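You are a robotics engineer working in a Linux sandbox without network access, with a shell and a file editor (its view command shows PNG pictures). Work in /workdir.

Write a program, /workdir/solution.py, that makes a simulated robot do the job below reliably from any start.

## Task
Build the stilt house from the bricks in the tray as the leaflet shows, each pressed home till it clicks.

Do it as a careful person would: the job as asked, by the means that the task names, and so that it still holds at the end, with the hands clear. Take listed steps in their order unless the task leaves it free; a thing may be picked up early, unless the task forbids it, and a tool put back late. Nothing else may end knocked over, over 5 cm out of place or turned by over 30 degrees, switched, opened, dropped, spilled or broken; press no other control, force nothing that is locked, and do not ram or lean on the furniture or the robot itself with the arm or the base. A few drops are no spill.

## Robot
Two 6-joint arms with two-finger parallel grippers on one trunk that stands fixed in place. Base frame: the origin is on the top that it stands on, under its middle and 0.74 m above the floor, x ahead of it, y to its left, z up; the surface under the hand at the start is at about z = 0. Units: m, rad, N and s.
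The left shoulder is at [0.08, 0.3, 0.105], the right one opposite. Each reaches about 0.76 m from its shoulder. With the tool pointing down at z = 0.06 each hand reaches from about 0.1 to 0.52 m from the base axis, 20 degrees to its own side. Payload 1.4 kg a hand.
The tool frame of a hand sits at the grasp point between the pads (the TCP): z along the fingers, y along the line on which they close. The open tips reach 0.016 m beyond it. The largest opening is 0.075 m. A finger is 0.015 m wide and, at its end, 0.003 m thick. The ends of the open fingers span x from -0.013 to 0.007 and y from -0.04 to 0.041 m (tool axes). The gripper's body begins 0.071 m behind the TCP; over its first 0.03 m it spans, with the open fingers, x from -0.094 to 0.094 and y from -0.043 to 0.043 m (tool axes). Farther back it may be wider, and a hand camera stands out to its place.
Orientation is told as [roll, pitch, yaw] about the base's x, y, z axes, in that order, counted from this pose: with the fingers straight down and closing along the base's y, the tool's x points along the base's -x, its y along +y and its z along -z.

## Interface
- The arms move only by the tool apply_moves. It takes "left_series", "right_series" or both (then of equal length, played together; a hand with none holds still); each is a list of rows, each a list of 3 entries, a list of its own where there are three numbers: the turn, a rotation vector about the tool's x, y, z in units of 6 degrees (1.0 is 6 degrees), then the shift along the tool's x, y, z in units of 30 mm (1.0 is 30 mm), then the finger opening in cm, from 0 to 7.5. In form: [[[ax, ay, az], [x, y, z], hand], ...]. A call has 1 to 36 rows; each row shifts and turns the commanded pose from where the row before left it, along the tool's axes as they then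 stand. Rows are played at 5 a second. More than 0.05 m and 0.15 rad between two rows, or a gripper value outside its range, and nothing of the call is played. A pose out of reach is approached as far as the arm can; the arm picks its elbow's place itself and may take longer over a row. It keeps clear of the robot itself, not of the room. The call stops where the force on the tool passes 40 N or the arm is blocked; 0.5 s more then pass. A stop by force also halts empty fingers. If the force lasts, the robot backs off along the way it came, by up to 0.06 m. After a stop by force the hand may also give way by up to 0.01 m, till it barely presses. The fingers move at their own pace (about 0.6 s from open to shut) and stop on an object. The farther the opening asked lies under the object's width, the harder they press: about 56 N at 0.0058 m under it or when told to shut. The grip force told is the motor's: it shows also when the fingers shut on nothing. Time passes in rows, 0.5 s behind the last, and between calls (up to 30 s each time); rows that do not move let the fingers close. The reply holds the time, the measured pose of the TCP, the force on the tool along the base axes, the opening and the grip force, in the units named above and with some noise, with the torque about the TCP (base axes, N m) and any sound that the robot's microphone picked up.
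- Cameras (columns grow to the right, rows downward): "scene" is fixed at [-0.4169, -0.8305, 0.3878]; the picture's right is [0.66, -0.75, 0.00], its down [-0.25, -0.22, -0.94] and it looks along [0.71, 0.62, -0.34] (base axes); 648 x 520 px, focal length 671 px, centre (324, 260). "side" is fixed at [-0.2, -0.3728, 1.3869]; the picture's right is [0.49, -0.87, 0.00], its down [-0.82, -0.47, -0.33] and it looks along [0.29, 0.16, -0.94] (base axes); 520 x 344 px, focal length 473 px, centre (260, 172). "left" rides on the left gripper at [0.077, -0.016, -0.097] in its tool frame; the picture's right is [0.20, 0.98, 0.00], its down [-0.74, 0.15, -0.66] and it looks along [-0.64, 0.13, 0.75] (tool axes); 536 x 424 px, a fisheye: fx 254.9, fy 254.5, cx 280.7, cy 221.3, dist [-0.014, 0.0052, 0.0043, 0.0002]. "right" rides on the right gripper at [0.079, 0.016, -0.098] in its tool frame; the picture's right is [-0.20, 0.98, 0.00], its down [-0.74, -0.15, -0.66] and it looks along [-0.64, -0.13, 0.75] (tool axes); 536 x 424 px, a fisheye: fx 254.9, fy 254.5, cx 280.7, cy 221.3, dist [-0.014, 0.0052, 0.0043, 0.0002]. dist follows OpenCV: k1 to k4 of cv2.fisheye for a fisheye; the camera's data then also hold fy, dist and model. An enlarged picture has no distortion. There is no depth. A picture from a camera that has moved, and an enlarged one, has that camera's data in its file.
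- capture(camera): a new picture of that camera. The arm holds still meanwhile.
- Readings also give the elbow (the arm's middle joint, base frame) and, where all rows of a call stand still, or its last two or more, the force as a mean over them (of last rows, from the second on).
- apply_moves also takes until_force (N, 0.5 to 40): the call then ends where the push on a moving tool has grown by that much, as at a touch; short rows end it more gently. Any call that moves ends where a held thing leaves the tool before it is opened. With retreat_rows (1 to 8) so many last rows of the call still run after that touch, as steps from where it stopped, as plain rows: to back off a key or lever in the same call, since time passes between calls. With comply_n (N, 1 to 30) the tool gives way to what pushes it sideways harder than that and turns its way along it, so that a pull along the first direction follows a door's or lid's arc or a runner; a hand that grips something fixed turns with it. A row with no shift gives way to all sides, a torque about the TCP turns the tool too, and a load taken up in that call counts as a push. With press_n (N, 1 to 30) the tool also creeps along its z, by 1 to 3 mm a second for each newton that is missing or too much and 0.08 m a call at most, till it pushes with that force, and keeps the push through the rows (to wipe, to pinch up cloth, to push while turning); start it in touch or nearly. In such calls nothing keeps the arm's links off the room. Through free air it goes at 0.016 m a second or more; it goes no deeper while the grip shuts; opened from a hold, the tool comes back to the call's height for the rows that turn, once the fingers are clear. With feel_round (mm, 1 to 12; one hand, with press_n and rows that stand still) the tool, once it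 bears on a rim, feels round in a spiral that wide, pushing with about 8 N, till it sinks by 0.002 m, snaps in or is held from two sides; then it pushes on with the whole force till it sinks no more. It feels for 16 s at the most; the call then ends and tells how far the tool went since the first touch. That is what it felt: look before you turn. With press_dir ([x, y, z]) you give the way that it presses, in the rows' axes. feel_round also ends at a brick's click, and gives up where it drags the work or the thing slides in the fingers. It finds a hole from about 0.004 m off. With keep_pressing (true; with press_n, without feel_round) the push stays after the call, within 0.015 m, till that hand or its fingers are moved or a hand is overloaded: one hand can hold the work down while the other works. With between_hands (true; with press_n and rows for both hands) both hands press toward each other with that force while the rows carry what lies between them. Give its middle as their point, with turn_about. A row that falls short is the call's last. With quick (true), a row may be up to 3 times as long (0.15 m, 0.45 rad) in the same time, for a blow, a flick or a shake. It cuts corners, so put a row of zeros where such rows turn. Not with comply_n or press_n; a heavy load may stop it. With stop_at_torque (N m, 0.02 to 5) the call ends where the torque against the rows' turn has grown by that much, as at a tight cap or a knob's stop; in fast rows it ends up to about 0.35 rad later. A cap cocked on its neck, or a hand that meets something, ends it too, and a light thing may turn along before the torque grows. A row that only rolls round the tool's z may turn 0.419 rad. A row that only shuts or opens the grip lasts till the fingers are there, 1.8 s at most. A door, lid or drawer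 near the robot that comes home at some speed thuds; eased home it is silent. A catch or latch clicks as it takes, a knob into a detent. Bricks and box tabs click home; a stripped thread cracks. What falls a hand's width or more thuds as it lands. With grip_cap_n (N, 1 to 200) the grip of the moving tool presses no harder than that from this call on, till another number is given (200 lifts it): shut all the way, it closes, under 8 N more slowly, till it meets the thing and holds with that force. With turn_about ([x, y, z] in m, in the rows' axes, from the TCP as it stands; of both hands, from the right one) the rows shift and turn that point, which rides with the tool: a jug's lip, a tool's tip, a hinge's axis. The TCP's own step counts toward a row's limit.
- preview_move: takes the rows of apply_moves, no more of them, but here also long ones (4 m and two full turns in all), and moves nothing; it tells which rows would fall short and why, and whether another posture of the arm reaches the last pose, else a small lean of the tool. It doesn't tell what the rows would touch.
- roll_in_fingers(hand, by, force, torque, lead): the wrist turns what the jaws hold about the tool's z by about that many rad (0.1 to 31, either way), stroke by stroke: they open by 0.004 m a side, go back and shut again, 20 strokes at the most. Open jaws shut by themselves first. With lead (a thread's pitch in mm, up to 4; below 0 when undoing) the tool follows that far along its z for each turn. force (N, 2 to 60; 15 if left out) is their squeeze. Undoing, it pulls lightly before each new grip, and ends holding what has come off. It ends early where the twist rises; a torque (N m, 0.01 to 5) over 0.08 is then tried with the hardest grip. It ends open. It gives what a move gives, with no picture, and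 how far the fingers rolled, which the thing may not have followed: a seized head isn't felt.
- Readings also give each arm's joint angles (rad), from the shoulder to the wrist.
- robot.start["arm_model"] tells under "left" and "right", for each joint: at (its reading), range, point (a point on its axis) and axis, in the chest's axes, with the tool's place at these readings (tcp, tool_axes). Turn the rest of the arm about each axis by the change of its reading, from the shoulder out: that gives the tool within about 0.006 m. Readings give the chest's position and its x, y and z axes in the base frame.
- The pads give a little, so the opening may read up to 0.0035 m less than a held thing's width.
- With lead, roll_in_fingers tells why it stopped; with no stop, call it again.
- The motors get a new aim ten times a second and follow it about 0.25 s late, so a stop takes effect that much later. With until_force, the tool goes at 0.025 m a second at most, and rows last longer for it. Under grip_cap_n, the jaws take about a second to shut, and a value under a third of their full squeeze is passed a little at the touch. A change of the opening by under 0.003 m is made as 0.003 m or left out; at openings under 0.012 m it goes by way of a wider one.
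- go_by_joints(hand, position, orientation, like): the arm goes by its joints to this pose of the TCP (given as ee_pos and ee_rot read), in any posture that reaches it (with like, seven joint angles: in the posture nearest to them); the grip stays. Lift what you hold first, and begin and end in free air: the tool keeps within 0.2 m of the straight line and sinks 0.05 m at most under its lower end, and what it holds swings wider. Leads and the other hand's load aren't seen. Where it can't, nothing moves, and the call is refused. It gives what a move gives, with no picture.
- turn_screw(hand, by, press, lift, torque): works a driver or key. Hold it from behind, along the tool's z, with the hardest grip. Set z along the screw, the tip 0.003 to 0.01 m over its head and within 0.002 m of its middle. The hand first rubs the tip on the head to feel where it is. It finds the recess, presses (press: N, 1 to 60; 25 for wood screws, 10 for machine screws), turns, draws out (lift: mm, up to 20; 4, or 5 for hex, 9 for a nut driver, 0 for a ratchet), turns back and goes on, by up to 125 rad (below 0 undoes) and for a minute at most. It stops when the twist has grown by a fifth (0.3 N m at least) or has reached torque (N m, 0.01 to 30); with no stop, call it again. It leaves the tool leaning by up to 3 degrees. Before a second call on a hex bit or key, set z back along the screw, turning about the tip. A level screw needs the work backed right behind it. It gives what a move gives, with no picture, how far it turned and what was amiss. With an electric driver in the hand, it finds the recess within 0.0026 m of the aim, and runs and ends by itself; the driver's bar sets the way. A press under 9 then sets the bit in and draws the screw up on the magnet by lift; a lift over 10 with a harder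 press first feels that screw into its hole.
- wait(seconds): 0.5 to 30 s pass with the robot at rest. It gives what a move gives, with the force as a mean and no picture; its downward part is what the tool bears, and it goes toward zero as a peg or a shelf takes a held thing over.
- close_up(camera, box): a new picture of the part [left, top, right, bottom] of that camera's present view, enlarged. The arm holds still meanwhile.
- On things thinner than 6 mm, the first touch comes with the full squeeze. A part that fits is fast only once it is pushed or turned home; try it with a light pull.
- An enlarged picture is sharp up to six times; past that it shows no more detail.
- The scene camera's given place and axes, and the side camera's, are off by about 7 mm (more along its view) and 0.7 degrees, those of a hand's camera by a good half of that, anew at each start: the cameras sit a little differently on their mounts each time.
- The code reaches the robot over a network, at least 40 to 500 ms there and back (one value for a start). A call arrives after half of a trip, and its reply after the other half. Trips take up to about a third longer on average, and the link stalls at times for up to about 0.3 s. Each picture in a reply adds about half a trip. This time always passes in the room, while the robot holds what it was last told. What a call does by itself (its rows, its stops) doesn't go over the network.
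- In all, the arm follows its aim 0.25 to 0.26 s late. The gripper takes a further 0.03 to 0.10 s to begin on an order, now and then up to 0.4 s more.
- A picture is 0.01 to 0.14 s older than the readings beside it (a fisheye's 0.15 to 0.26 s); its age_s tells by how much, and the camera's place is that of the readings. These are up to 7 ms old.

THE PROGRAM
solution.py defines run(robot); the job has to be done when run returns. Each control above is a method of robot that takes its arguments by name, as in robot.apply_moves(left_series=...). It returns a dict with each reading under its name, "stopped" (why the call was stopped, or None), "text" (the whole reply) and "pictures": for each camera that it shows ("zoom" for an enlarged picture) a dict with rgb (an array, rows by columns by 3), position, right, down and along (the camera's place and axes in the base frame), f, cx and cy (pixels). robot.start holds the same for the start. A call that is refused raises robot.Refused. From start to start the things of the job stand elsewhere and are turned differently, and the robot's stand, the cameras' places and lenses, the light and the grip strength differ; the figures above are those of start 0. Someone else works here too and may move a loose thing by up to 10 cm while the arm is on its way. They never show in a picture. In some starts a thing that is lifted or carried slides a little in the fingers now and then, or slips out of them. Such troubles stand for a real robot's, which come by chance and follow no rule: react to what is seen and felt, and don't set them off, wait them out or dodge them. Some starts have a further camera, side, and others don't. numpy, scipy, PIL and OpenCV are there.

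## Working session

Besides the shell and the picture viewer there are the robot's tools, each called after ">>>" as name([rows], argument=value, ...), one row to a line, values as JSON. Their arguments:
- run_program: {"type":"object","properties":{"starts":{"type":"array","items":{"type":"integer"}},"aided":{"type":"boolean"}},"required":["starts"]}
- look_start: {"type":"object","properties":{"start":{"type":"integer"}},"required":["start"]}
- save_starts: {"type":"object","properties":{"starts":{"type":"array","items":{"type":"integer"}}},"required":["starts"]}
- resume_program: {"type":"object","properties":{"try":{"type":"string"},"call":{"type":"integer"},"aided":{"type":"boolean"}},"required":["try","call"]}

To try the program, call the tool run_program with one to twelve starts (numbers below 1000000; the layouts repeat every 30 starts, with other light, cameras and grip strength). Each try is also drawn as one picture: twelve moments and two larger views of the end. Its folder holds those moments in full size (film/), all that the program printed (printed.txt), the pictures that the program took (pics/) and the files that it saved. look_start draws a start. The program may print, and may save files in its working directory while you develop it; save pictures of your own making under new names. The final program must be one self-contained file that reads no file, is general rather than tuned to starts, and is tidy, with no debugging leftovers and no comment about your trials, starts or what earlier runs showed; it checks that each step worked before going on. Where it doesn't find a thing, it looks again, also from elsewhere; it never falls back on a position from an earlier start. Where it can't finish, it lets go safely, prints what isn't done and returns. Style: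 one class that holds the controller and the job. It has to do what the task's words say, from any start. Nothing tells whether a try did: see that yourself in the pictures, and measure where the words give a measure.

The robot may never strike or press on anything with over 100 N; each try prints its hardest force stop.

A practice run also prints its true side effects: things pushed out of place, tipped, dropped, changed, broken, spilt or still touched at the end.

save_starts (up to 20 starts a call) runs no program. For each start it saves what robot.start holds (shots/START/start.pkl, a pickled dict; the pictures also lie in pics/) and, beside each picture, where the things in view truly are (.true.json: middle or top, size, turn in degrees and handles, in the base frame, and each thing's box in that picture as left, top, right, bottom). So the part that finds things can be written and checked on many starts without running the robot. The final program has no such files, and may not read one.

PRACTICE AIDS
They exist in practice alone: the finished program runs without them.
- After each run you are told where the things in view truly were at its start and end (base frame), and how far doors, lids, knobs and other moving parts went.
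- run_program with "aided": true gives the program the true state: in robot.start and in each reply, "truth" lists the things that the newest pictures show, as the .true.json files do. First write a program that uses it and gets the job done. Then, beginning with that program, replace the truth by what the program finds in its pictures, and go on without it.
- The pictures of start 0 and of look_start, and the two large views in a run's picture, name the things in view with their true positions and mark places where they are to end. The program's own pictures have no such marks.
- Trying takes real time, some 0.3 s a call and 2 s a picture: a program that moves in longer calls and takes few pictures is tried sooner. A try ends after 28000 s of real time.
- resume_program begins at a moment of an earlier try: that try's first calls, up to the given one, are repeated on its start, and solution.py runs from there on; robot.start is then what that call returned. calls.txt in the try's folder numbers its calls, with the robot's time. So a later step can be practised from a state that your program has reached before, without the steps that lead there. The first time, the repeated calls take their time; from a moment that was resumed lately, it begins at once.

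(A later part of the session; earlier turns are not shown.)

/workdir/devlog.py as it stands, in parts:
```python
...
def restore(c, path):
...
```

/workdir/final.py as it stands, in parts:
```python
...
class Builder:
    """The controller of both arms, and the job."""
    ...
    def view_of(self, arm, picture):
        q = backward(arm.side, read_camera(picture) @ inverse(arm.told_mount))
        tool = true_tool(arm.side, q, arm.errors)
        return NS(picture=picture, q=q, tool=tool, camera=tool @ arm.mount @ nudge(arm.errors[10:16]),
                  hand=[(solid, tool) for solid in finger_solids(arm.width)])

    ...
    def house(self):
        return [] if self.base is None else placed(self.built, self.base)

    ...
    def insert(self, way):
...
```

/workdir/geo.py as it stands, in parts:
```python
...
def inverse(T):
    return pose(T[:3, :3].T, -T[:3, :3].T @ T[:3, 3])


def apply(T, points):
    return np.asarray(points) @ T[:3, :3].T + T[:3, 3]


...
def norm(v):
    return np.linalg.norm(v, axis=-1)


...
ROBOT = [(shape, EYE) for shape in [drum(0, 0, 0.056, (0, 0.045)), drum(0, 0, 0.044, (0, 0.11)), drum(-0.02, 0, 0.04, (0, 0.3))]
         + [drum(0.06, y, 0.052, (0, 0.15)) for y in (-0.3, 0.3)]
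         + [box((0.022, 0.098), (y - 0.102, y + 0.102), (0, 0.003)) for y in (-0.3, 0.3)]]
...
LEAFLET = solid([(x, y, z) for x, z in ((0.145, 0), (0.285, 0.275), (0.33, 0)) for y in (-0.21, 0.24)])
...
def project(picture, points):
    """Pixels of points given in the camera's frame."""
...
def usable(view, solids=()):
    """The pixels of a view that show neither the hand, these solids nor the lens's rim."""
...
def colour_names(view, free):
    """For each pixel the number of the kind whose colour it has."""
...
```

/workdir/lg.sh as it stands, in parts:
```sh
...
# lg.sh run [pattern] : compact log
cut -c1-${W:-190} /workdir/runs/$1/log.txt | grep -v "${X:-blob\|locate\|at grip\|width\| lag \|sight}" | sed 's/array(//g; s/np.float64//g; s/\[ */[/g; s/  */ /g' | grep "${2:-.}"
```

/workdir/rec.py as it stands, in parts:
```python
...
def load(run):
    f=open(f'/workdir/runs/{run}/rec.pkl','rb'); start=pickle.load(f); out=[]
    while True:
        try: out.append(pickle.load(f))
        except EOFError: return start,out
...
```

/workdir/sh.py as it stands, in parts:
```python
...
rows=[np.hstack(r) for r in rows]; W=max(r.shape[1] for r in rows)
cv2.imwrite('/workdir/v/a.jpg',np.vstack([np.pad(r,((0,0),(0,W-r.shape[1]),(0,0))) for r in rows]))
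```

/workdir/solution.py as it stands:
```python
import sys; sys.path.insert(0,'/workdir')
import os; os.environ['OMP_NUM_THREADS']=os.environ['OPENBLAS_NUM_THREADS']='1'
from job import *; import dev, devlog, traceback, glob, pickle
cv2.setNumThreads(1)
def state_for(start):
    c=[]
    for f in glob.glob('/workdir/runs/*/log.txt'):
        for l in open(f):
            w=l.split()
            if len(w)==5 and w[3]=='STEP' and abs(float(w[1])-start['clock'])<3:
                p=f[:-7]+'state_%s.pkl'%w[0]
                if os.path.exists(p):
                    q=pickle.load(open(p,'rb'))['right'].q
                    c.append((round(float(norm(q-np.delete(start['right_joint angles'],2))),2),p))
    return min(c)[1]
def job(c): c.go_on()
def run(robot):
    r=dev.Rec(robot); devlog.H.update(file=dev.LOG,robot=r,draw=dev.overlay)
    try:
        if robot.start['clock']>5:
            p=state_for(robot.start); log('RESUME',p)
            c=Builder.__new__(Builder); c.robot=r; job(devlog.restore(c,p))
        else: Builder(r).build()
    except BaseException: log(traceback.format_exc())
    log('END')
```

>>> run_program(starts=[271,274,275,278,280,286,289,291,292,293,294,296])

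```text
start 271: the program ran to its end; ended at 965 s after 600 calls; force stops 0; side effects: none; picture: runs/045_start271/film.png
truly, at the start (base frame, m): green base plate middle [0.365, -0.223, 0.009], turned 150.0 degrees; brown two-by-two brick middle [0.303, -0.573, 0.016], turned 92.0 degrees; brown two-by-two brick middle [0.239, -0.479, 0.016], turned -92.0 degrees; brown two-by-two brick middle [0.341, -0.101, 0.016], turned 39.0 degrees; brown two-by-two brick middle [0.3, -0.422, 0.016], turned 92.0 degrees; beige three-by-six building plate middle [0.367, -0.542, 0.009], turned 92.0 degrees; beige three-by-six building plate middle [0.37, 0.021, 0.009], turned -89.0 degrees; white one-by-four window frame middle [0.089, -0.046, 0.021], turned -154.0 degrees; white one-by-four window frame middle [0.434, -0.53, 0.025], turned 52.0 degrees; yellow one-by-four window frame middle [0.35, 0.138, 0.021], turned 56.0 degrees; yellow one-by-four window frame middle [0.231, 0.038, 0.025], turned 87.0 degrees; red three-by-four sloped brick middle [0.368, -0.437, 0.016], turned -177.0 degrees; red three-by-four sloped brick middle [0.292, -0.018, 0.016], turned 102.0 degrees; black two-by-four building plate middle [0.24, -0.557, 0.009], turned 88.0 degrees; grey two-by-two sloped brick middle [0.239, -0.418, 0.016], turned 91.0 degrees; blue two-by-two brick middle [0.428, -0.014, 0.016], turned -78.0 degrees
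truly, at the end (base frame, m): green base plate middle [0.366, -0.223, 0.009], turned 150.0 degrees; brown two-by-two brick middle [0.336, -0.243, 0.022], turned 150.0 degrees; brown two-by-two brick middle [0.368, -0.187, 0.022], turned -30.0 degrees; brown two-by-two brick middle [0.424, -0.219, 0.022], turned 60.0 degrees; brown two-by-two brick middle [0.391, -0.275, 0.022], turned 60.0 degrees; beige three-by-six building plate middle [0.368, -0.252, 0.035], turned 150.0 degrees; beige three-by-six building plate middle [0.392, -0.21, 0.035], turned 150.0 degrees; white one-by-four window frame middle [0.414, -0.251, 0.057], turned -120.0 degrees; white one-by-four window frame middle [0.373, -0.227, 0.057], turned -120.0 degrees; yellow one-by-four window frame middle [0.374, -0.274, 0.057], turned -30.0 degrees; yellow one-by-four window frame middle [0.414, -0.204, 0.057], turned -30.0 degrees; red three-by-four sloped brick middle [0.382, -0.26, 0.086], turned -120.0 degrees; red three-by-four sloped brick middle [0.406, -0.218, 0.086], turned 60.0 degrees; black two-by-four building plate middle [0.394, -0.239, 0.099], turned 150.0 degrees; grey two-by-two sloped brick middle [0.324, -0.199, 0.022], turned 150.0 degrees; blue two-by-two brick middle [0.3, -0.24, 0.022], turned -120.0 degrees
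All parts are in their places.

start 274: the program ran to its end; ended at 1238 s after 648 calls; force stops 0; side effects: none; picture: runs/045_start274/film.png
truly, at the start (base frame, m): green base plate middle [0.248, -0.36, 0.009], turned -85.0 degrees; brown two-by-two brick middle [0.269, -0.635, 0.016], turned 93.0 degrees; brown two-by-two brick middle [0.203, -0.543, 0.016], turned -90.0 degrees; brown two-by-two brick middle [0.241, -0.016, 0.016], turned 8.0 degrees; brown two-by-two brick middle [0.263, -0.484, 0.016], turned 93.0 degrees; beige three-by-six building plate middle [0.355, -0.645, 0.009], turned 157.0 degrees; beige three-by-six building plate middle [0.34, -0.032, 0.009], turned -32.0 degrees; white one-by-four window frame middle [0.025, -0.105, 0.021], turned -149.0 degrees; white one-by-four window frame middle [0.299, -0.559, 0.025], turned 85.0 degrees; yellow one-by-four window frame middle [0.249, -0.084, 0.025], turned -90.0 degrees; yellow one-by-four window frame middle [0.185, -0.026, 0.025], turned 88.0 degrees; red three-by-four sloped brick middle [0.364, -0.507, 0.016], turned 10.0 degrees; red three-by-four sloped brick middle [0.29, -0.16, 0.016], turned 100.0 degrees; black two-by-four building plate middle [0.035, -0.607, 0.005], turned -49.0 degrees; grey two-by-two sloped brick middle [0.201, -0.481, 0.016], turned 92.0 degrees; blue two-by-two brick middle [0.26, 0.084, 0.012], turned 43.0 degrees
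truly, at the end (base frame, m): green base plate middle [0.253, -0.36, 0.009], turned -84.0 degrees; brown two-by-two brick middle [0.265, -0.326, 0.022], turned 96.0 degrees; brown two-by-two brick middle [0.208, -0.396, 0.022], turned 6.0 degrees; brown two-by-two brick middle [0.272, -0.39, 0.022], turned -84.0 degrees; brown two-by-two brick middle [0.202, -0.333, 0.022], turned 6.0 degrees; beige three-by-six building plate middle [0.234, -0.337, 0.035], turned -174.0 degrees; beige three-by-six building plate middle [0.239, -0.385, 0.035], turned 6.0 degrees; white one-by-four window frame middle [0.245, -0.361, 0.057], turned -84.0 degrees; white one-by-four window frame middle [0.197, -0.365, 0.057], turned 96.0 degrees; yellow one-by-four window frame middle [0.217, -0.323, 0.057], turned -174.0 degrees; yellow one-by-four window frame middle [0.225, -0.403, 0.057], turned 6.0 degrees; red three-by-four sloped brick middle [0.218, -0.339, 0.086], turned 96.0 degrees; red three-by-four sloped brick middle [0.223, -0.387, 0.086], turned -84.0 degrees; black two-by-four building plate middle [0.221, -0.363, 0.099], turned 6.0 degrees; grey two-by-two sloped brick middle [0.3, -0.355, 0.022], turned 6.0 degrees; blue two-by-two brick middle [0.295, -0.307, 0.022], turned 6.0 degrees
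All parts are in their places.

start 275: the program ran to its end; ended at 1157 s after 603 calls; force stops 0; side effects: none; picture: runs/045_start275/film.png
truly, at the start (base frame, m): green base plate middle [0.367, -0.234, 0.009], turned -107.0 degrees; brown two-by-two brick middle [0.279, -0.609, 0.016], turned -46.0 degrees; brown two-by-two brick middle [0.239, -0.479, 0.016], turned -92.0 degrees; brown two-by-two brick middle [0.292, -0.068, 0.016], turned 84.0 degrees; brown two-by-two brick middle [0.3, -0.422, 0.016], turned 92.0 degrees; beige three-by-six building plate middle [0.367, -0.542, 0.009], turned 92.0 degrees; beige three-by-six building plate middle [0.37, 0.021, 0.009], turned -89.0 degrees; white one-by-four window frame middle [0.02, -0.1, 0.021], turned 31.0 degrees; white one-by-four window frame middle [0.295, -0.496, 0.025], turned -89.0 degrees; yellow one-by-four window frame middle [0.38, 0.143, 0.021], turned -4.0 degrees; yellow one-by-four window frame middle [0.286, 0.055, 0.025], turned -172.0 degrees; red three-by-four sloped brick middle [0.368, -0.437, 0.016], turned -177.0 degrees; red three-by-four sloped brick middle [0.368, -0.088, 0.016], turned 3.0 degrees; black two-by-four building plate middle [0.129, -0.561, 0.005], turned -113.0 degrees; grey two-by-two sloped brick middle [0.239, -0.418, 0.016], turned 91.0 degrees; blue two-by-two brick middle [0.431, -0.085, 0.016], turned 31.0 degrees
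truly, at the end (base frame, m): green base plate middle [0.367, -0.233, 0.009], turned -106.0 degrees; brown two-by-two brick middle [0.393, -0.258, 0.022], turned -16.0 degrees; brown two-by-two brick middle [0.411, -0.196, 0.022], turned -16.0 degrees; brown two-by-two brick middle [0.332, -0.24, 0.022], turned -16.0 degrees; brown two-by-two brick middle [0.35, -0.178, 0.022], turned 74.0 degrees; beige three-by-six building plate middle [0.349, -0.211, 0.035], turned -106.0 degrees; beige three-by-six building plate middle [0.395, -0.225, 0.035], turned -106.0 degrees; white one-by-four window frame middle [0.369, -0.226, 0.057], turned 164.0 degrees; white one-by-four window frame middle [0.383, -0.18, 0.057], turned -16.0 degrees; yellow one-by-four window frame middle [0.414, -0.214, 0.057], turned -106.0 degrees; yellow one-by-four window frame middle [0.338, -0.191, 0.057], turned -106.0 degrees; red three-by-four sloped brick middle [0.353, -0.196, 0.086], turned 164.0 degrees; red three-by-four sloped brick middle [0.399, -0.209, 0.086], turned -16.0 degrees; black two-by-four building plate middle [0.376, -0.203, 0.099], turned 74.0 degrees; grey two-by-two sloped brick middle [0.354, -0.279, 0.022], turned -106.0 degrees; blue two-by-two brick middle [0.4, -0.293, 0.022], turned 164.0 degrees
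All parts are in their places.

start 278: the program ran to its end; ended at 1686 s after 884 calls; force stops 0; side effects: none; picture: runs/045_start278/film.png
truly, at the start (base frame, m): green base plate middle [0.348, -0.242, 0.009], turned -109.0 degrees; brown two-by-two brick middle [0.303, -0.573, 0.016], turned 92.0 degrees; brown two-by-two brick middle [0.239, -0.479, 0.016], turned -92.0 degrees; brown two-by-two brick middle [0.401, 0.049, 0.016], turned -81.0 degrees; brown two-by-two brick middle [0.426, -0.483, 0.016], turned -83.0 degrees; beige three-by-six building plate middle [0.367, -0.542, 0.009], turned 92.0 degrees; beige three-by-six building plate middle [0.363, -0.098, 0.009], turned 85.0 degrees; white one-by-four window frame middle [0.12, -0.02, 0.021], turned 138.0 degrees; white one-by-four window frame middle [0.295, -0.496, 0.025], turned -89.0 degrees; yellow one-by-four window frame middle [0.287, 0.009, 0.025], turned -117.0 degrees; yellow one-by-four window frame middle [0.231, 0.038, 0.025], turned 87.0 degrees; red three-by-four sloped brick middle [0.38, -0.419, 0.016], turned 100.0 degrees; red three-by-four sloped brick middle [0.353, 0.14, 0.012], turned -68.0 degrees; black two-by-four building plate middle [0.068, -0.589, 0.005], turned 138.0 degrees; grey two-by-two sloped brick middle [0.239, -0.418, 0.016], turned 91.0 degrees; blue two-by-two brick middle [0.431, -0.125, 0.016], turned -130.0 degrees
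truly, at the end (base frame, m): green base plate middle [0.354, -0.243, 0.009], turned -109.0 degrees; brown two-by-two brick middle [0.389, -0.289, 0.022], turned 71.0 degrees; brown two-by-two brick middle [0.41, -0.228, 0.022], turned -109.0 degrees; brown two-by-two brick middle [0.328, -0.268, 0.022], turned -109.0 degrees; brown two-by-two brick middle [0.349, -0.207, 0.022], turned -109.0 degrees; beige three-by-six building plate middle [0.361, -0.271, 0.035], turned 161.0 degrees; beige three-by-six building plate middle [0.377, -0.225, 0.035], turned -19.0 degrees; white one-by-four window frame middle [0.361, -0.245, 0.057], turned 71.0 degrees; white one-by-four window frame middle [0.407, -0.261, 0.057], turned 71.0 degrees; yellow one-by-four window frame middle [0.371, -0.291, 0.057], turned 161.0 degrees; yellow one-by-four window frame middle [0.397, -0.215, 0.057], turned -19.0 degrees; red three-by-four sloped brick middle [0.392, -0.231, 0.086], turned 71.0 degrees; red three-by-four sloped brick middle [0.376, -0.276, 0.086], turned -109.0 degrees; black two-by-four building plate middle [0.384, -0.253, 0.099], turned 161.0 degrees; grey two-by-two sloped brick middle [0.308, -0.227, 0.022], turned 161.0 degrees; blue two-by-two brick middle [0.293, -0.272, 0.022], turned -109.0 degrees
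All parts are in their places.
Clicks not heard: 1, though the built parts were pressed once more.

start 280: the program ran to its end; ended at 982 s after 576 calls; force stops 0; side effects: none; picture: runs/045_start280/film.png
truly, at the start (base frame, m): green base plate middle [0.37, -0.131, 0.009], turned 132.0 degrees; brown two-by-two brick middle [0.29, -0.509, 0.016], turned 15.0 degrees; brown two-by-two brick middle [0.436, -0.393, 0.016], turned -86.0 degrees; brown two-by-two brick middle [0.429, 0.022, 0.016], turned -32.0 degrees; brown two-by-two brick middle [0.237, -0.323, 0.016], turned -82.0 degrees; beige three-by-six building plate middle [0.373, -0.483, 0.009], turned -5.0 degrees; beige three-by-six building plate middle [0.37, 0.121, 0.009], turned -89.0 degrees; white one-by-four window frame middle [0.103, 0.073, 0.021], turned 154.0 degrees; white one-by-four window frame middle [0.313, -0.401, 0.025], turned -87.0 degrees; yellow one-by-four window frame middle [0.284, 0.064, 0.025], turned -126.0 degrees; yellow one-by-four window frame middle [0.231, 0.138, 0.025], turned 87.0 degrees; red three-by-four sloped brick middle [0.41, -0.326, 0.016], turned 107.0 degrees; red three-by-four sloped brick middle [0.368, 0.012, 0.016], turned 3.0 degrees; black two-by-four building plate middle [0.135, -0.468, 0.005], turned -76.0 degrees; grey two-by-two sloped brick middle [0.271, -0.447, 0.016], turned 101.0 degrees; blue two-by-two brick middle [0.43, 0.075, 0.016], turned -175.0 degrees
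truly, at the end (base frame, m): green base plate middle [0.373, -0.129, 0.013], turned 133.0 degrees; brown two-by-two brick middle [0.429, -0.144, 0.028], turned 133.0 degrees; brown two-by-two brick middle [0.386, -0.097, 0.028], turned -47.0 degrees; brown two-by-two brick middle [0.339, -0.14, 0.024], turned -47.0 degrees; beige three-by-six building plate middle [0.401, -0.126, 0.04], turned -47.0 degrees; beige three-by-six building plate middle [0.366, -0.158, 0.037], turned 133.0 degrees; white one-by-four window frame middle [0.377, -0.137, 0.061], turned -137.0 degrees; white one-by-four window frame middle [0.409, -0.172, 0.061], turned 43.0 degrees; yellow one-by-four window frame middle [0.422, -0.128, 0.063], turned 133.0 degrees; yellow one-by-four window frame middle [0.364, -0.182, 0.059], turned -47.0 degrees; red three-by-four sloped brick middle [0.374, -0.172, 0.088], turned -137.0 degrees; red three-by-four sloped brick middle [0.41, -0.14, 0.091], turned 43.0 degrees; black two-by-four building plate middle [0.391, -0.156, 0.103], turned -47.0 degrees; grey two-by-two sloped brick middle [0.34, -0.095, 0.026], turned 133.0 degrees; blue two-by-two brick middle [0.305, -0.127, 0.023], turned 133.0 degrees; brick tray middle [0.332, -0.17, 0.006], turned -90.0 degrees
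All parts are in their places.

start 286: the program ran to its end; ended at 1255 s after 620 calls; force stops 0; side effects: none; picture: runs/045_start286/film.png
truly, at the start (base frame, m): green base plate middle [0.326, -0.242, 0.009], turned 14.0 degrees; brown two-by-two brick middle [0.311, -0.552, 0.016], turned -11.0 degrees; brown two-by-two brick middle [0.429, -0.543, 0.016], turned -12.0 degrees; brown two-by-two brick middle [0.434, 0.197, 0.012], turned 171.0 degrees; brown two-by-two brick middle [0.264, -0.57, 0.016], turned 90.0 degrees; beige three-by-six building plate middle [0.367, -0.492, 0.009], turned 92.0 degrees; beige three-by-six building plate middle [0.412, 0.067, 0.009], turned -123.0 degrees; white one-by-four window frame middle [0.237, 0.013, 0.025], turned -150.0 degrees; white one-by-four window frame middle [0.295, -0.446, 0.025], turned -89.0 degrees; yellow one-by-four window frame middle [0.301, 0.081, 0.025], turned 16.0 degrees; yellow one-by-four window frame middle [0.294, -0.01, 0.025], turned -88.0 degrees; red three-by-four sloped brick middle [0.421, -0.368, 0.016], turned -114.0 degrees; red three-by-four sloped brick middle [0.407, -0.068, 0.016], turned 161.0 degrees; black two-by-four building plate middle [0.24, -0.507, 0.009], turned 88.0 degrees; grey two-by-two sloped brick middle [0.239, -0.368, 0.016], turned 91.0 degrees; blue two-by-two brick middle [0.358, 0.19, 0.012], turned 16.0 degrees
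truly, at the end (base frame, m): green base plate middle [0.327, -0.243, 0.009], turned 14.0 degrees; brown two-by-two brick middle [0.37, -0.281, 0.022], turned 14.0 degrees; brown two-by-two brick middle [0.355, -0.219, 0.022], turned 14.0 degrees; brown two-by-two brick middle [0.293, -0.235, 0.022], turned 104.0 degrees; brown two-by-two brick middle [0.308, -0.297, 0.022], turned -166.0 degrees; beige three-by-six building plate middle [0.355, -0.252, 0.035], turned 104.0 degrees; beige three-by-six building plate middle [0.308, -0.264, 0.035], turned 104.0 degrees; white one-by-four window frame middle [0.341, -0.297, 0.057], turned -166.0 degrees; white one-by-four window frame middle [0.329, -0.251, 0.057], turned 14.0 degrees; yellow one-by-four window frame middle [0.297, -0.284, 0.057], turned 104.0 degrees; yellow one-by-four window frame middle [0.374, -0.264, 0.057], turned 104.0 degrees; red three-by-four sloped brick middle [0.312, -0.28, 0.086], turned -166.0 degrees; red three-by-four sloped brick middle [0.359, -0.268, 0.086], turned 14.0 degrees; black two-by-four building plate middle [0.335, -0.274, 0.099], turned 104.0 degrees; grey two-by-two sloped brick middle [0.316, -0.196, 0.022], turned 104.0 degrees; blue two-by-two brick middle [0.269, -0.208, 0.022], turned 104.0 degrees
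All parts are in their places.

start 289: the program ran to its end; ended at 1683 s after 957 calls; force stops 0; side effects: none; picture: runs/045_start289/film.png
truly, at the start (base frame, m): green base plate middle [0.272, -0.288, 0.009], turned 20.0 degrees; brown two-by-two brick middle [0.255, -0.546, 0.016], turned 92.0 degrees; brown two-by-two brick middle [0.199, -0.413, 0.016], turned 142.0 degrees; brown two-by-two brick middle [0.245, -0.025, 0.016], turned -70.0 degrees; brown two-by-two brick middle [0.299, -0.417, 0.016], turned -106.0 degrees; beige three-by-six building plate middle [0.319, -0.516, 0.009], turned 92.0 degrees; beige three-by-six building plate middle [0.363, 0.049, 0.009], turned -80.0 degrees; white one-by-four window frame middle [0.089, 0.057, 0.021], turned -126.0 degrees; white one-by-four window frame middle [0.247, -0.469, 0.025], turned -90.0 degrees; yellow one-by-four window frame middle [0.305, 0.173, 0.008], turned 133.0 degrees; yellow one-by-four window frame middle [0.217, 0.041, 0.025], turned -51.0 degrees; red three-by-four sloped brick middle [0.387, -0.562, 0.016], turned -179.0 degrees; red three-by-four sloped brick middle [0.322, -0.062, 0.016], turned 3.0 degrees; black two-by-four building plate middle [0.192, -0.531, 0.009], turned 88.0 degrees; grey two-by-two sloped brick middle [0.393, -0.456, 0.016], turned -98.0 degrees; blue two-by-two brick middle [0.285, 0.04, 0.016], turned -65.0 degrees
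truly, at the end (base frame, m): green base plate middle [0.273, -0.286, 0.009], turned 20.0 degrees; brown two-by-two brick middle [0.298, -0.26, 0.022], turned -160.0 degrees; brown two-by-two brick middle [0.32, -0.321, 0.022], turned -160.0 degrees; brown two-by-two brick middle [0.238, -0.282, 0.022], turned 110.0 degrees; brown two-by-two brick middle [0.26, -0.342, 0.022], turned -70.0 degrees; beige three-by-six building plate middle [0.301, -0.293, 0.035], turned 110.0 degrees; beige three-by-six building plate middle [0.256, -0.31, 0.035], turned 110.0 degrees; white one-by-four window frame middle [0.276, -0.294, 0.057], turned 20.0 degrees; white one-by-four window frame middle [0.292, -0.339, 0.057], turned 20.0 degrees; yellow one-by-four window frame middle [0.247, -0.33, 0.057], turned -70.0 degrees; yellow one-by-four window frame middle [0.322, -0.303, 0.057], turned 110.0 degrees; red three-by-four sloped brick middle [0.262, -0.325, 0.086], turned -160.0 degrees; red three-by-four sloped brick middle [0.307, -0.308, 0.086], turned 20.0 degrees; black two-by-four building plate middle [0.284, -0.316, 0.099], turned 110.0 degrees; grey two-by-two sloped brick middle [0.257, -0.241, 0.022], turned 110.0 degrees; blue two-by-two brick middle [0.212, -0.257, 0.022], turned 20.0 degrees
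All parts are in their places.
Clicks not heard: 1, though the built parts were pressed once more.

start 291: the program ran to its end; ended at 873 s after 546 calls; force stops 0; side effects: none; picture: runs/045_start291/film.png
truly, at the start (base frame, m): green base plate middle [0.3, -0.22, 0.009], turned 179.0 degrees; brown two-by-two brick middle [0.439, -0.442, 0.016], turned -80.0 degrees; brown two-by-two brick middle [0.276, -0.475, 0.016], turned 4.0 degrees; brown two-by-two brick middle [0.308, -0.115, 0.016], turned -149.0 degrees; brown two-by-two brick middle [0.438, -0.538, 0.016], turned 33.0 degrees; beige three-by-six building plate middle [0.367, -0.542, 0.009], turned 92.0 degrees; beige three-by-six building plate middle [0.414, 0.039, 0.009], turned 70.0 degrees; white one-by-four window frame middle [0.096, -0.026, 0.021], turned 54.0 degrees; white one-by-four window frame middle [0.402, -0.619, 0.025], turned -165.0 degrees; yellow one-by-four window frame middle [0.32, 0.133, 0.021], turned -21.0 degrees; yellow one-by-four window frame middle [0.291, 0.05, 0.025], turned 53.0 degrees; red three-by-four sloped brick middle [0.348, -0.427, 0.016], turned 23.0 degrees; red three-by-four sloped brick middle [0.393, -0.066, 0.016], turned -133.0 degrees; black two-by-four building plate middle [0.136, -0.598, 0.005], turned 133.0 degrees; grey two-by-two sloped brick middle [0.239, -0.418, 0.016], turned 91.0 degrees; blue two-by-two brick middle [0.295, -0.05, 0.016], turned 120.0 degrees
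truly, at the end (base frame, m): green base plate middle [0.301, -0.22, 0.009], turned 179.0 degrees; brown two-by-two brick middle [0.269, -0.236, 0.022], turned -1.0 degrees; brown two-by-two brick middle [0.334, -0.173, 0.022], turned 89.0 degrees; brown two-by-two brick middle [0.27, -0.172, 0.022], turned 179.0 degrees; brown two-by-two brick middle [0.333, -0.237, 0.022], turned 89.0 degrees; beige three-by-six building plate middle [0.278, -0.204, 0.035], turned -91.0 degrees; beige three-by-six building plate middle [0.326, -0.205, 0.035], turned 89.0 degrees; white one-by-four window frame middle [0.302, -0.164, 0.057], turned -1.0 degrees; white one-by-four window frame middle [0.301, -0.212, 0.057], turned 179.0 degrees; yellow one-by-four window frame middle [0.342, -0.189, 0.057], turned -91.0 degrees; yellow one-by-four window frame middle [0.262, -0.188, 0.057], turned 89.0 degrees; red three-by-four sloped brick middle [0.326, -0.189, 0.086], turned -1.0 degrees; red three-by-four sloped brick middle [0.278, -0.188, 0.086], turned 179.0 degrees; black two-by-four building plate middle [0.302, -0.188, 0.099], turned -91.0 degrees; grey two-by-two sloped brick middle [0.301, -0.268, 0.022], turned -91.0 degrees; blue two-by-two brick middle [0.348, -0.269, 0.022], turned -1.0 degrees
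All parts are in their places.

start 292: the program ran to its end; ended at 933 s after 586 calls; force stops 0; side effects: none; picture: runs/045_start292/film.png
truly, at the start (base frame, m): green base plate middle [0.282, -0.195, 0.009], turned 171.0 degrees; brown two-by-two brick middle [0.396, -0.57, 0.012], turned -178.0 degrees; brown two-by-two brick middle [0.305, -0.573, 0.012], turned -156.0 degrees; brown two-by-two brick middle [0.302, 0.0, 0.016], turned 88.0 degrees; brown two-by-two brick middle [0.3, -0.322, 0.016], turned 92.0 degrees; beige three-by-six building plate middle [0.367, -0.442, 0.009], turned 92.0 degrees; beige three-by-six building plate middle [0.37, 0.121, 0.009], turned -89.0 degrees; white one-by-four window frame middle [0.233, 0.046, 0.025], turned -88.0 degrees; white one-by-four window frame middle [0.437, -0.339, 0.025], turned 106.0 degrees; yellow one-by-four window frame middle [0.303, 0.083, 0.025], turned 45.0 degrees; yellow one-by-four window frame middle [0.376, 0.241, 0.021], turned -159.0 degrees; red three-by-four sloped brick middle [0.368, -0.337, 0.016], turned -177.0 degrees; red three-by-four sloped brick middle [0.417, 0.013, 0.016], turned 68.0 degrees; black two-by-four building plate middle [0.24, -0.492, 0.009], turned 155.0 degrees; grey two-by-two sloped brick middle [0.239, -0.318, 0.016], turned 91.0 degrees; blue two-by-two brick middle [0.302, 0.157, 0.016], turned -94.0 degrees
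truly, at the end (base frame, m): green base plate middle [0.282, -0.195, 0.009], turned 171.0 degrees; brown two-by-two brick middle [0.311, -0.216, 0.022], turned -99.0 degrees; brown two-by-two brick middle [0.321, -0.153, 0.022], turned -99.0 degrees; brown two-by-two brick middle [0.248, -0.206, 0.022], turned -9.0 degrees; brown two-by-two brick middle [0.258, -0.142, 0.022], turned 81.0 degrees; beige three-by-six building plate middle [0.261, -0.175, 0.035], turned -99.0 degrees; beige three-by-six building plate middle [0.308, -0.183, 0.035], turned 81.0 degrees; white one-by-four window frame middle [0.291, -0.139, 0.057], turned 171.0 degrees; white one-by-four window frame middle [0.437, -0.339, 0.025], turned 106.0 degrees; yellow one-by-four window frame middle [0.303, 0.083, 0.025], turned 45.0 degrees; yellow one-by-four window frame middle [0.376, 0.241, 0.021], turned -159.0 degrees; red three-by-four sloped brick middle [0.368, -0.337, 0.016], turned -177.0 degrees; red three-by-four sloped brick middle [0.417, 0.013, 0.016], turned 68.0 degrees; black two-by-four building plate middle [0.24, -0.492, 0.009], turned 155.0 degrees; grey two-by-two sloped brick middle [0.239, -0.318, 0.016], turned 91.0 degrees; blue two-by-two brick middle [0.302, 0.157, 0.016], turned -94.0 degrees
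Not built in: white, yellow, yellow, red, red, black, grey, blue

start 293: the program ran to its end; ended at 2092 s after 1107 calls; force stops 0; side effects: none; picture: runs/045_start293/film.png
truly, at the start (base frame, m): green base plate middle [0.323, -0.125, 0.009], turned 85.0 degrees; brown two-by-two brick middle [0.392, -0.432, 0.016], turned 90.0 degrees; brown two-by-two brick middle [0.189, -0.329, 0.016], turned -92.0 degrees; brown two-by-two brick middle [0.262, 0.076, 0.016], turned 85.0 degrees; brown two-by-two brick middle [0.25, -0.272, 0.016], turned 92.0 degrees; beige three-by-six building plate middle [0.317, -0.392, 0.009], turned 92.0 degrees; beige three-by-six building plate middle [0.32, 0.171, 0.009], turned -89.0 degrees; white one-by-four window frame middle [0.195, 0.165, 0.025], turned -121.0 degrees; white one-by-four window frame middle [0.378, -0.304, 0.025], turned -114.0 degrees; yellow one-by-four window frame middle [0.392, 0.06, 0.025], turned -106.0 degrees; yellow one-by-four window frame middle [0.371, 0.288, 0.021], turned -60.0 degrees; red three-by-four sloped brick middle [0.318, -0.287, 0.016], turned -177.0 degrees; red three-by-four sloped brick middle [0.318, 0.062, 0.016], turned 3.0 degrees; black two-by-four building plate middle [0.186, -0.418, 0.009], turned 54.0 degrees; grey two-by-two sloped brick middle [0.183, -0.278, 0.016], turned 25.0 degrees; blue two-by-two brick middle [0.388, 0.146, 0.016], turned -62.0 degrees
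truly, at the end (base frame, m): green base plate middle [0.332, -0.124, 0.009], turned 87.0 degrees; brown two-by-two brick middle [0.378, -0.159, 0.022], turned 177.0 degrees; brown two-by-two brick middle [0.314, -0.155, 0.022], turned -93.0 degrees; brown two-by-two brick middle [0.318, -0.091, 0.022], turned 177.0 degrees; brown two-by-two brick middle [0.382, -0.095, 0.022], turned 177.0 degrees; beige three-by-six building plate middle [0.349, -0.101, 0.035], turned 177.0 degrees; beige three-by-six building plate middle [0.347, -0.149, 0.035], turned 177.0 degrees; white one-by-four window frame middle [0.34, -0.125, 0.057], turned -93.0 degrees; white one-by-four window frame middle [0.388, -0.127, 0.057], turned -93.0 degrees; yellow one-by-four window frame middle [0.362, -0.166, 0.057], turned 177.0 degrees; yellow one-by-four window frame middle [0.366, -0.086, 0.057], turned 177.0 degrees; red three-by-four sloped brick middle [0.363, -0.15, 0.086], turned -93.0 degrees; red three-by-four sloped brick middle [0.365, -0.102, 0.086], turned 87.0 degrees; black two-by-four building plate middle [0.364, -0.126, 0.099], turned -3.0 degrees; grey two-by-two sloped brick middle [0.284, -0.122, 0.022], turned 177.0 degrees; blue two-by-two brick middle [0.282, -0.17, 0.022], turned -93.0 degrees
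All parts are in their places.
Clicks not heard: 1, though the built parts were pressed once more.

start 294: the program ran to its end; ended at 1486 s after 865 calls; force stops 0; side effects: none; picture: runs/045_start294/film.png
truly, at the start (base frame, m): green base plate middle [0.354, -0.136, 0.009], turned 39.0 degrees; brown two-by-two brick middle [0.609, -0.192, 0.016], turned 6.0 degrees; brown two-by-two brick middle [0.761, -0.419, 0.012], turned -149.0 degrees; brown two-by-two brick middle [0.288, -0.055, 0.016], turned 133.0 degrees; brown two-by-two brick middle [0.536, -0.314, 0.016], turned 92.0 degrees; beige three-by-six building plate middle [0.675, -0.303, 0.009], turned 124.0 degrees; beige three-by-six building plate middle [0.25, 0.078, 0.009], turned -44.0 degrees; white one-by-four window frame middle [0.086, -0.116, 0.021], turned -128.0 degrees; white one-by-four window frame middle [0.484, -0.437, 0.021], turned 143.0 degrees; yellow one-by-four window frame middle [0.399, 0.026, 0.025], turned 117.0 degrees; yellow one-by-four window frame middle [0.204, 0.005, 0.025], turned 113.0 degrees; red three-by-four sloped brick middle [0.574, -0.246, 0.016], turned -132.0 degrees; red three-by-four sloped brick middle [0.325, 0.0, 0.016], turned 48.0 degrees; black two-by-four building plate middle [0.569, -0.421, 0.009], turned 133.0 degrees; grey two-by-two sloped brick middle [0.648, -0.387, 0.016], turned 5.0 degrees; blue two-by-two brick middle [0.342, 0.069, 0.016], turned -110.0 degrees
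truly, at the end (base frame, m): green base plate middle [0.356, -0.136, 0.009], turned 40.0 degrees; brown two-by-two brick middle [0.37, -0.103, 0.022], turned 40.0 degrees; brown two-by-two brick middle [0.322, -0.145, 0.022], turned -50.0 degrees; brown two-by-two brick middle [0.412, -0.152, 0.022], turned 130.0 degrees; brown two-by-two brick middle [0.363, -0.193, 0.022], turned 130.0 degrees; beige three-by-six building plate middle [0.349, -0.164, 0.035], turned 130.0 degrees; beige three-by-six building plate middle [0.385, -0.133, 0.035], turned 130.0 degrees; white one-by-four window frame middle [0.393, -0.179, 0.057], turned -140.0 degrees; white one-by-four window frame middle [0.362, -0.142, 0.057], turned -140.0 degrees; yellow one-by-four window frame middle [0.347, -0.186, 0.057], turned -50.0 degrees; yellow one-by-four window frame middle [0.408, -0.135, 0.057], turned -50.0 degrees; red three-by-four sloped brick middle [0.359, -0.176, 0.086], turned -140.0 degrees; red three-by-four sloped brick middle [0.395, -0.145, 0.086], turned 40.0 degrees; black two-by-four building plate middle [0.377, -0.161, 0.099], turned 130.0 degrees; grey two-by-two sloped brick middle [0.325, -0.1, 0.022], turned 131.0 degrees; blue two-by-two brick middle [0.289, -0.131, 0.022], turned -139.0 degrees
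All parts are in their places.

start 296: the program ran to its end; ended at 1254 s after 641 calls; force stops 0; side effects: none; picture: runs/045_start296/film.png
truly, at the start (base frame, m): green base plate middle [0.342, -0.214, 0.009], turned -112.0 degrees; brown two-by-two brick middle [0.428, -0.513, 0.016], turned 155.0 degrees; brown two-by-two brick middle [0.239, -0.429, 0.016], turned -92.0 degrees; brown two-by-two brick middle [0.431, -0.068, 0.016], turned -22.0 degrees; brown two-by-two brick middle [0.278, -0.505, 0.016], turned -62.0 degrees; beige three-by-six building plate middle [0.367, -0.492, 0.009], turned 92.0 degrees; beige three-by-six building plate middle [0.332, 0.107, 0.009], turned 3.0 degrees; white one-by-four window frame middle [0.108, 0.025, 0.021], turned 117.0 degrees; white one-by-four window frame middle [0.345, -0.621, 0.021], turned 148.0 degrees; yellow one-by-four window frame middle [0.294, 0.028, 0.025], turned -91.0 degrees; yellow one-by-four window frame middle [0.311, 0.187, 0.021], turned -135.0 degrees; red three-by-four sloped brick middle [0.368, -0.387, 0.016], turned -177.0 degrees; red three-by-four sloped brick middle [0.356, -0.043, 0.016], turned 165.0 degrees; black two-by-four building plate middle [0.224, -0.547, 0.009], turned 91.0 degrees; grey two-by-two sloped brick middle [0.311, -0.41, 0.016], turned 180.0 degrees; blue two-by-two brick middle [0.437, 0.071, 0.016], turned 152.0 degrees
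truly, at the end (base frame, m): green base plate middle [0.342, -0.213, 0.009], turned -111.0 degrees; brown two-by-two brick middle [0.306, -0.217, 0.022], turned 159.0 degrees; brown two-by-two brick middle [0.389, -0.18, 0.022], turned -111.0 degrees; brown two-by-two brick middle [0.366, -0.24, 0.022], turned -111.0 degrees; brown two-by-two brick middle [0.329, -0.157, 0.022], turned 69.0 degrees; beige three-by-six building plate middle [0.325, -0.19, 0.035], turned -111.0 degrees; beige three-by-six building plate middle [0.37, -0.207, 0.035], turned 69.0 degrees; white one-by-four window frame middle [0.345, -0.206, 0.057], turned -21.0 degrees; white one-by-four window frame middle [0.362, -0.161, 0.057], turned 159.0 degrees; yellow one-by-four window frame middle [0.316, -0.169, 0.057], turned -111.0 degrees; yellow one-by-four window frame middle [0.391, -0.198, 0.057], turned 69.0 degrees; red three-by-four sloped brick middle [0.331, -0.175, 0.086], turned 159.0 degrees; red three-by-four sloped brick middle [0.376, -0.192, 0.086], turned -21.0 degrees; black two-by-four building plate middle [0.353, -0.184, 0.099], turned 69.0 degrees; grey two-by-two sloped brick middle [0.324, -0.258, 0.022], turned -111.0 degrees; blue two-by-two brick middle [0.369, -0.276, 0.022], turned 159.0 degrees
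All parts are in their places.
```

```bash
cd /workdir && cp final_045.py solution.py; for d in runs/045*; do echo -n "${d: -3}: "; awk '/ SET /{printf "%s%s ", substr($5,1,3), $6; after=1} / STEP /{after=0} /   tips/{printf (after?"M":"t")} /push .*(pop)/{printf "p"} /TROUBLE/{printf "!"} /caught/{printf "c"}' $d/log.txt; echo; done; awk '/STEP 8/,0' runs/045_start292/log.txt | grep "PLAN\|TROUBLE\|blob white\|house" | sed 's/  */ /g; s/np.float64//g; s/array//g' | cut -c1-130; grep " tray\|errors" runs/045_start292/log.txt runs/045_start280/log.txt | grep tray; grep " parts" runs/045_start292/log.txt | grep -o "('white[^)]*)" | tr '\n' ' '; echo; grep "measure\|glance" runs/045_start280/log.txt | sed 's/[][]/ /g' | awk '{if ($NF>2.5||$NF<-4.5||$(NF-1)^2+$(NF-2)^2>16) print}' | sed 's/  */ /g' | cut -c1-120 | head -12
```

```text
271: bro1 bro1 bro1 bro1 bei1 bei1 whi1 whi1 yel1 yel1 red1 red1 bla1 gre1 blu1 
274: bro1 bro1 bro1 bro1 bei1 !!bei1 whi1 whi1 yel1 tyel1 red1 red1 bla1 gre1 blu1 
275: bro1 bro1 bro1 bro1 bei1 bei1 whi1 whi1 yel1 yel1 red1 red1 bla1 gre1 blu1 
278: bro1 bro1 bro1 bro1 bei1 bei1 whi1 whi1 yel1 !yel1 ptred0 MMMMMMMMMMMred1 bla1 gre1 blu1 MMMMMMMMMMMMMMM
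280: bro1 bro1 pbro1 bro1 bei1 bei1 whi1 whi1 yel1 yel1 cred1 red1 bla1 gre1 blu1 
286: bro1 bro1 bro1 bro1 bei1 bei1 whi1 whi1 yel1 yel1 red1 red1 bla1 gre1 blu1 
289: bro1 bro1 bro1 bro1 bei1 tbei0 MMMMMMwhi1 !whi1 yel1 !!yel1 red1 red1 bla1 gre1 blu1 MMMMMMMMMMMMMMM
291: bro1 bro1 bro1 bro1 bei1 bei1 whi1 whi1 yel1 yel1 red1 red1 bla1 gre1 blu1 
292: bro1 bro1 bro1 bro1 bei1 !bei1 whi1 
293: bro1 bro1 bro1 bro1 bei1 bei1 whi1 !whi1 yel1 !tyel0 MMMMMMMMMM!red1 red1 bla1 gre1 !blu1 MMMMMMMMMMMMMMM
294: bro1 bro1 bro1 bro1 bei1 bei1 whi1 whi1 yel1 yel1 red1 red1 bla1 gre1 blu1 
296: bro1 bro1 bro1 bro1 bei1 bei1 whi1 whi1 yel1 yel1 tred1 red1 bla1 gre1 blu1 
 408 661 81 PLAN white False
 433 686 85 blob white [ -75. -557. 27.] size 0.58 spread 0.026 ('0.13', (1.0), ([1. , 0.29]))
 434 686 87 blob white [ 518. -432. 27.] size 0.78 spread 0.041 ('0.27', (0.0), ([1. , 0.03]))
 443 702 89 blob white [ 500. -424. 27.] size 0.46 spread 0.025 ('0.21', (-1.0), ([0.4 , 0.53]))
 447 706 91 blob white [ 501. -431. 27.] size 0.64 spread 0.016 ('0.34', (1.0), ([1. , 0.02]))
 450 712 93 house 0.40 [-2.31 -2.41 2.26 -0.28 -0.48 -1.41]
 451 712 93 PLAN white None
 473 747 96 blob white [ 694. -469. 27.] size 0.36 spread 0.005 ('0.43', (1.0), ([1. , 0.71]))
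 477 752 96 blob white [ 497. -415. 27.] size 0.48 spread 0.020 ('0.17', (1.0), ([0.65, 0.07]))
 484 766 98 PLAN white ('white', 'right', ('drag', ([-51.86, 30.18])), ([ 747.26, -474.55]), (3.2), 'lean 64')
 499 797 101 blob white [ 573. -408. 27.] size 0.98 spread 0.042 ('0.35', (1.0), ([0.72, 1. ]))
 500 797 101 blob white [ 613. -412. 27.] size 0.43 spread 0.002 ('0.28', (1.0), ([0.46, 0.89]))
 503 803 103 blob white [ 699. -594. 27.] size 2.15 spread 0.057 ('0.37', (-0.0), ([0. , 0.04]))
 503 803 103 PLAN white None
 539 851 109 blob white [ -78. -553. 27.] size 0.53 spread 0.009 ('0.13', (1.0), ([1. , 0.26]))
 556 873 111 blob white [ 691. -445. 27.] size 1.40 spread 0.044 ('0.44', (1.0), ([1. , 0.78]))
 557 873 112 blob white [ 682. -426. 27.] size 0.75 spread 0.001 ('0.12', (-1.0), ([0.84, 0.37]))
 565 884 113 blob white [ 192. -185. 27.] size 0.34 spread -0.004 ('0.29', (1.0), ([0.17, 0.54]))
 567 892 114 PLAN white ('white', 'right', ('drag', ([-51.86, 30.18])), ([ 746.38, -473.95]), (3.5), 'lean 64')
 584 926 117 blob white [ 692. -582. 27.] size 1.37 spread 0.044 ('0.42', (-0.0), ([1. , 0.22]))
 585 926 117 blob white [ 696. -460. 27.] size 1.23 spread 0.024 ('0.46', (1.0), ([1. , 0.11]))
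 585 926 117 PLAN white None
runs/045_start292/log.txt:  71   99  16 tray [ 331.19 -171.59] -0.20000000000000018
runs/045_start280/log.txt:  71  105  16 tray [ 313.3  -161.01] 0.5999999999999999
('white', 235, 49, 0.47, 1) ('white', 747, -475, 0.43, 1) ('white', 746, -474, 0.44, 1) 
 192 292 40 measure 0.59 off -2.87 2.19 0.62 0.08 -0. 0.39 level -4.1 F-1 house -1.72 -1.54 2.33 2.86 
 249 392 50 measure 0.53 off 1.56 5.06 -1.21 -0.16 0.11 -0.1 level -4.8 F2 house -4.32 -3.32 1.83 4.66 
 293 473 56 measure 0.53 off 2.62 -4.11 -0.23 -0.17 0.11 0.03 level -4.7 F1 house -1.63 -1.44 -0.1 3.62 
 349 570 63 measure 0.54 off 2.49 -1.53 -1.27 -0.03 0.24 0.04 level -4.5 F-2 house -0.33 1.05 1.13 2.86 
 439 724 73 measure 0.53 off -12.02 42.39 -0.29 -1.44 1.84 14.06 level 8.6 F-2 house 4.45 -4.21 0.71 3.68 
 443 730 74 measure 0.51 off -9.49 -16.63 1.07 -0.77 0.03 4.48 level -0.5 F-4 house 0.36 0.48 -0.23 11.1 
 479 797 80 measure 0.52 off 0.56 -8.44 -8.15 0.37 -0.1 0.47 level -4.2 F-1 house -1.98 0.06 2.53 3.32 
 504 842 84 measure 0.38 off -47.02 -2.37 13.63 0.13 1.64 0.06 level -4.9 F19 house -14.02 5.19 1.22 -3.18 
 513 860 85 measure 0.59 off 5.52 0.83 0.12 0.3 -0.1 -0.21 level -4.8 F3 house 12.53 -4.84 -0.97 3.82 
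 537 908 94 measure 0.40 off 2.16 9.73 -14.3 0.29 -0.25 0.22 level -4.4 F17 house 13.27 0.56 -4.31 -2.82 
 544 921 95 measure 0.42 off -6.4 3.25 -3.59 1.07 -0.24 0.37 level -4.2 F-2 house -9.17 -0.55 4.74 3.45 
```

```bash
cd /workdir && awk '$1>=430 && $1<=448 && /capture/{printf $1" "}' runs/045_start292/calls.txt; echo; sed -n 494,537p geo.py; cat > t73.py <<'E'
import sys,os; os.chdir('/tmp/w'); sys.path.insert(0,'/workdir')
from hybrid import *; import rec
c=Builder.__new__(Builder); devlog.restore(c,'/workdir/runs/045_start292/state_408.pkl')
st,calls=rec.load('045_start292'); ims=[]; V=[]
for n,(name,k,r) in enumerate(calls,1):
    if name=='capture' and 408<n<484:
        arm=c.right if k['camera']=='right' else c.left; arm.width=0; v=c.view_of(arm,rec.pic(calls,n))
        a=apply(inverse(v.camera),(.44,-.335,.025)); p=project(v.picture,a)
        if a[2]>0 and norm(a)<.5 and (p>40).all() and (p<(500,390)).all():
            free=usable(v,c.house()+ROBOT+[(LEAFLET,c.tray)]); names=colour_names(v,free); x,y=p.astype(int); V.append((n,v))
            im=rec.gam(v.picture['rgb'],.8); m=im.copy(); m[names==KINDS.index('white')]=(255,0,0); m[names==KINDS.index('grey')]=(0,255,0); m[free==0]//=2
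            cut=lambda i: cv2.resize(cv2.getRectSubPix(i,(110,110),(int(x),int(y))),(260,260))
            t=np.vstack([cut(im),cut(m)]); cv2.putText(t,'%d %.2f'%(n,norm(a)),(4,20),0,.6,(0,0,255),2); ims.append(t)
cv2.imwrite('/workdir/v/a.jpg',np.hstack(ims[:6])); pickle.dump(V,open('V.pkl','wb'))
E
python3 t73.py
```

```text
436 438 440 442 445 
def usable(view, solids=()):
    """The pixels of a view that show neither the hand, these solids nor the lens's rim."""
    picture = view.picture
    free = 1 - cover(view, view.hand + list(solids))
    free[[0, -1]] = free[:, [0, -1]] = 0
    if "dist" in picture:
        free &= cv2.circle(0 * free, (int(picture["cx"]), int(picture["cy"])), int(picture["f"]), 1, -1)
    return cv2.erode(free, np.ones((7, 7), np.uint8))


def on_level(view, pixels, z):
    """Where the rays through these pixels meet a level plane."""
    picture = view.picture
    u = (np.reshape(pixels, (-1, 2)) + 0.5 - (picture["cx"], picture["cy"])) / (picture["f"], picture.get("fy", picture["f"]))
    if "dist" in picture:
        u = cv2.fisheye.undistortPoints(u[None], np.eye(3), np.array(picture["dist"], float))[0]
    rays = np.c_[u, np.ones(len(u))] @ view.camera[:3, :3].T
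    return view.camera[:3, 3] + rays * (z - view.camera[2, 3]) / np.minimum(rays[:, 2:], -0.05)


def colour_names(view, free):
    """For each pixel the number of the kind whose colour it has."""
    tones = tones_of(cv2.GaussianBlur(view.picture["rgb"], (0, 0), 1.0))
    busy = cv2.GaussianBlur(cv2.cornerMinEigenVal(tones[..., 0].copy(), 7, ksize=3), (0, 0), 2) > 0.03 ** 2
    plain, ground = (free > 0) & ~busy, np.median(tones[free > 0], 0)
    for tolerance in ((1.1, 0.15, 0.3), (0.4, 0.08, 0.1)):
        weight = plain * (np.abs(tones - ground) < tolerance).all(2)
        sums = cv2.resize(np.dstack([tones * weight[..., None], weight]).astype(np.float32), None, fx=0.25, fy=0.25,
                          interpolation=cv2.INTER_AREA)
        sums = cv2.GaussianBlur(sums, (0, 0), 4) + 0.03 * cv2.GaussianBlur(sums, (0, 0), 12)
        ground = cv2.resize(sums[..., :3] / (sums[..., 3:] + 1e-9), free.shape[::-1])
    costs = [(((tones - ground - colour) / spread) ** 2).sum(2) + np.log(spread).sum()
             for colour, spread in zip(COLOURS, COLOUR_SPREADS)]
    return np.argmin(costs, 0)


def blobs(mask, least):
    """The outlines of a mask's patches of at least so many pixels, the largest first."""
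    mask = mask.astype(np.uint8)
    for operation, size in ((cv2.MORPH_OPEN, 3), (cv2.MORPH_CLOSE, 5), (cv2.MORPH_OPEN, 7)):
        mask = cv2.morphologyEx(mask, operation, cv2.getStructuringElement(cv2.MORPH_ELLIPSE, (size, size)))
    outlines = cv2.findContours(mask, cv2.RETR_EXTERNAL, cv2.CHAIN_APPROX_NONE)[0]
    return sorted((o[:, 0] for o in outlines if cv2.contourArea(o) >= least), key=cv2.contourArea, reverse=True)
```

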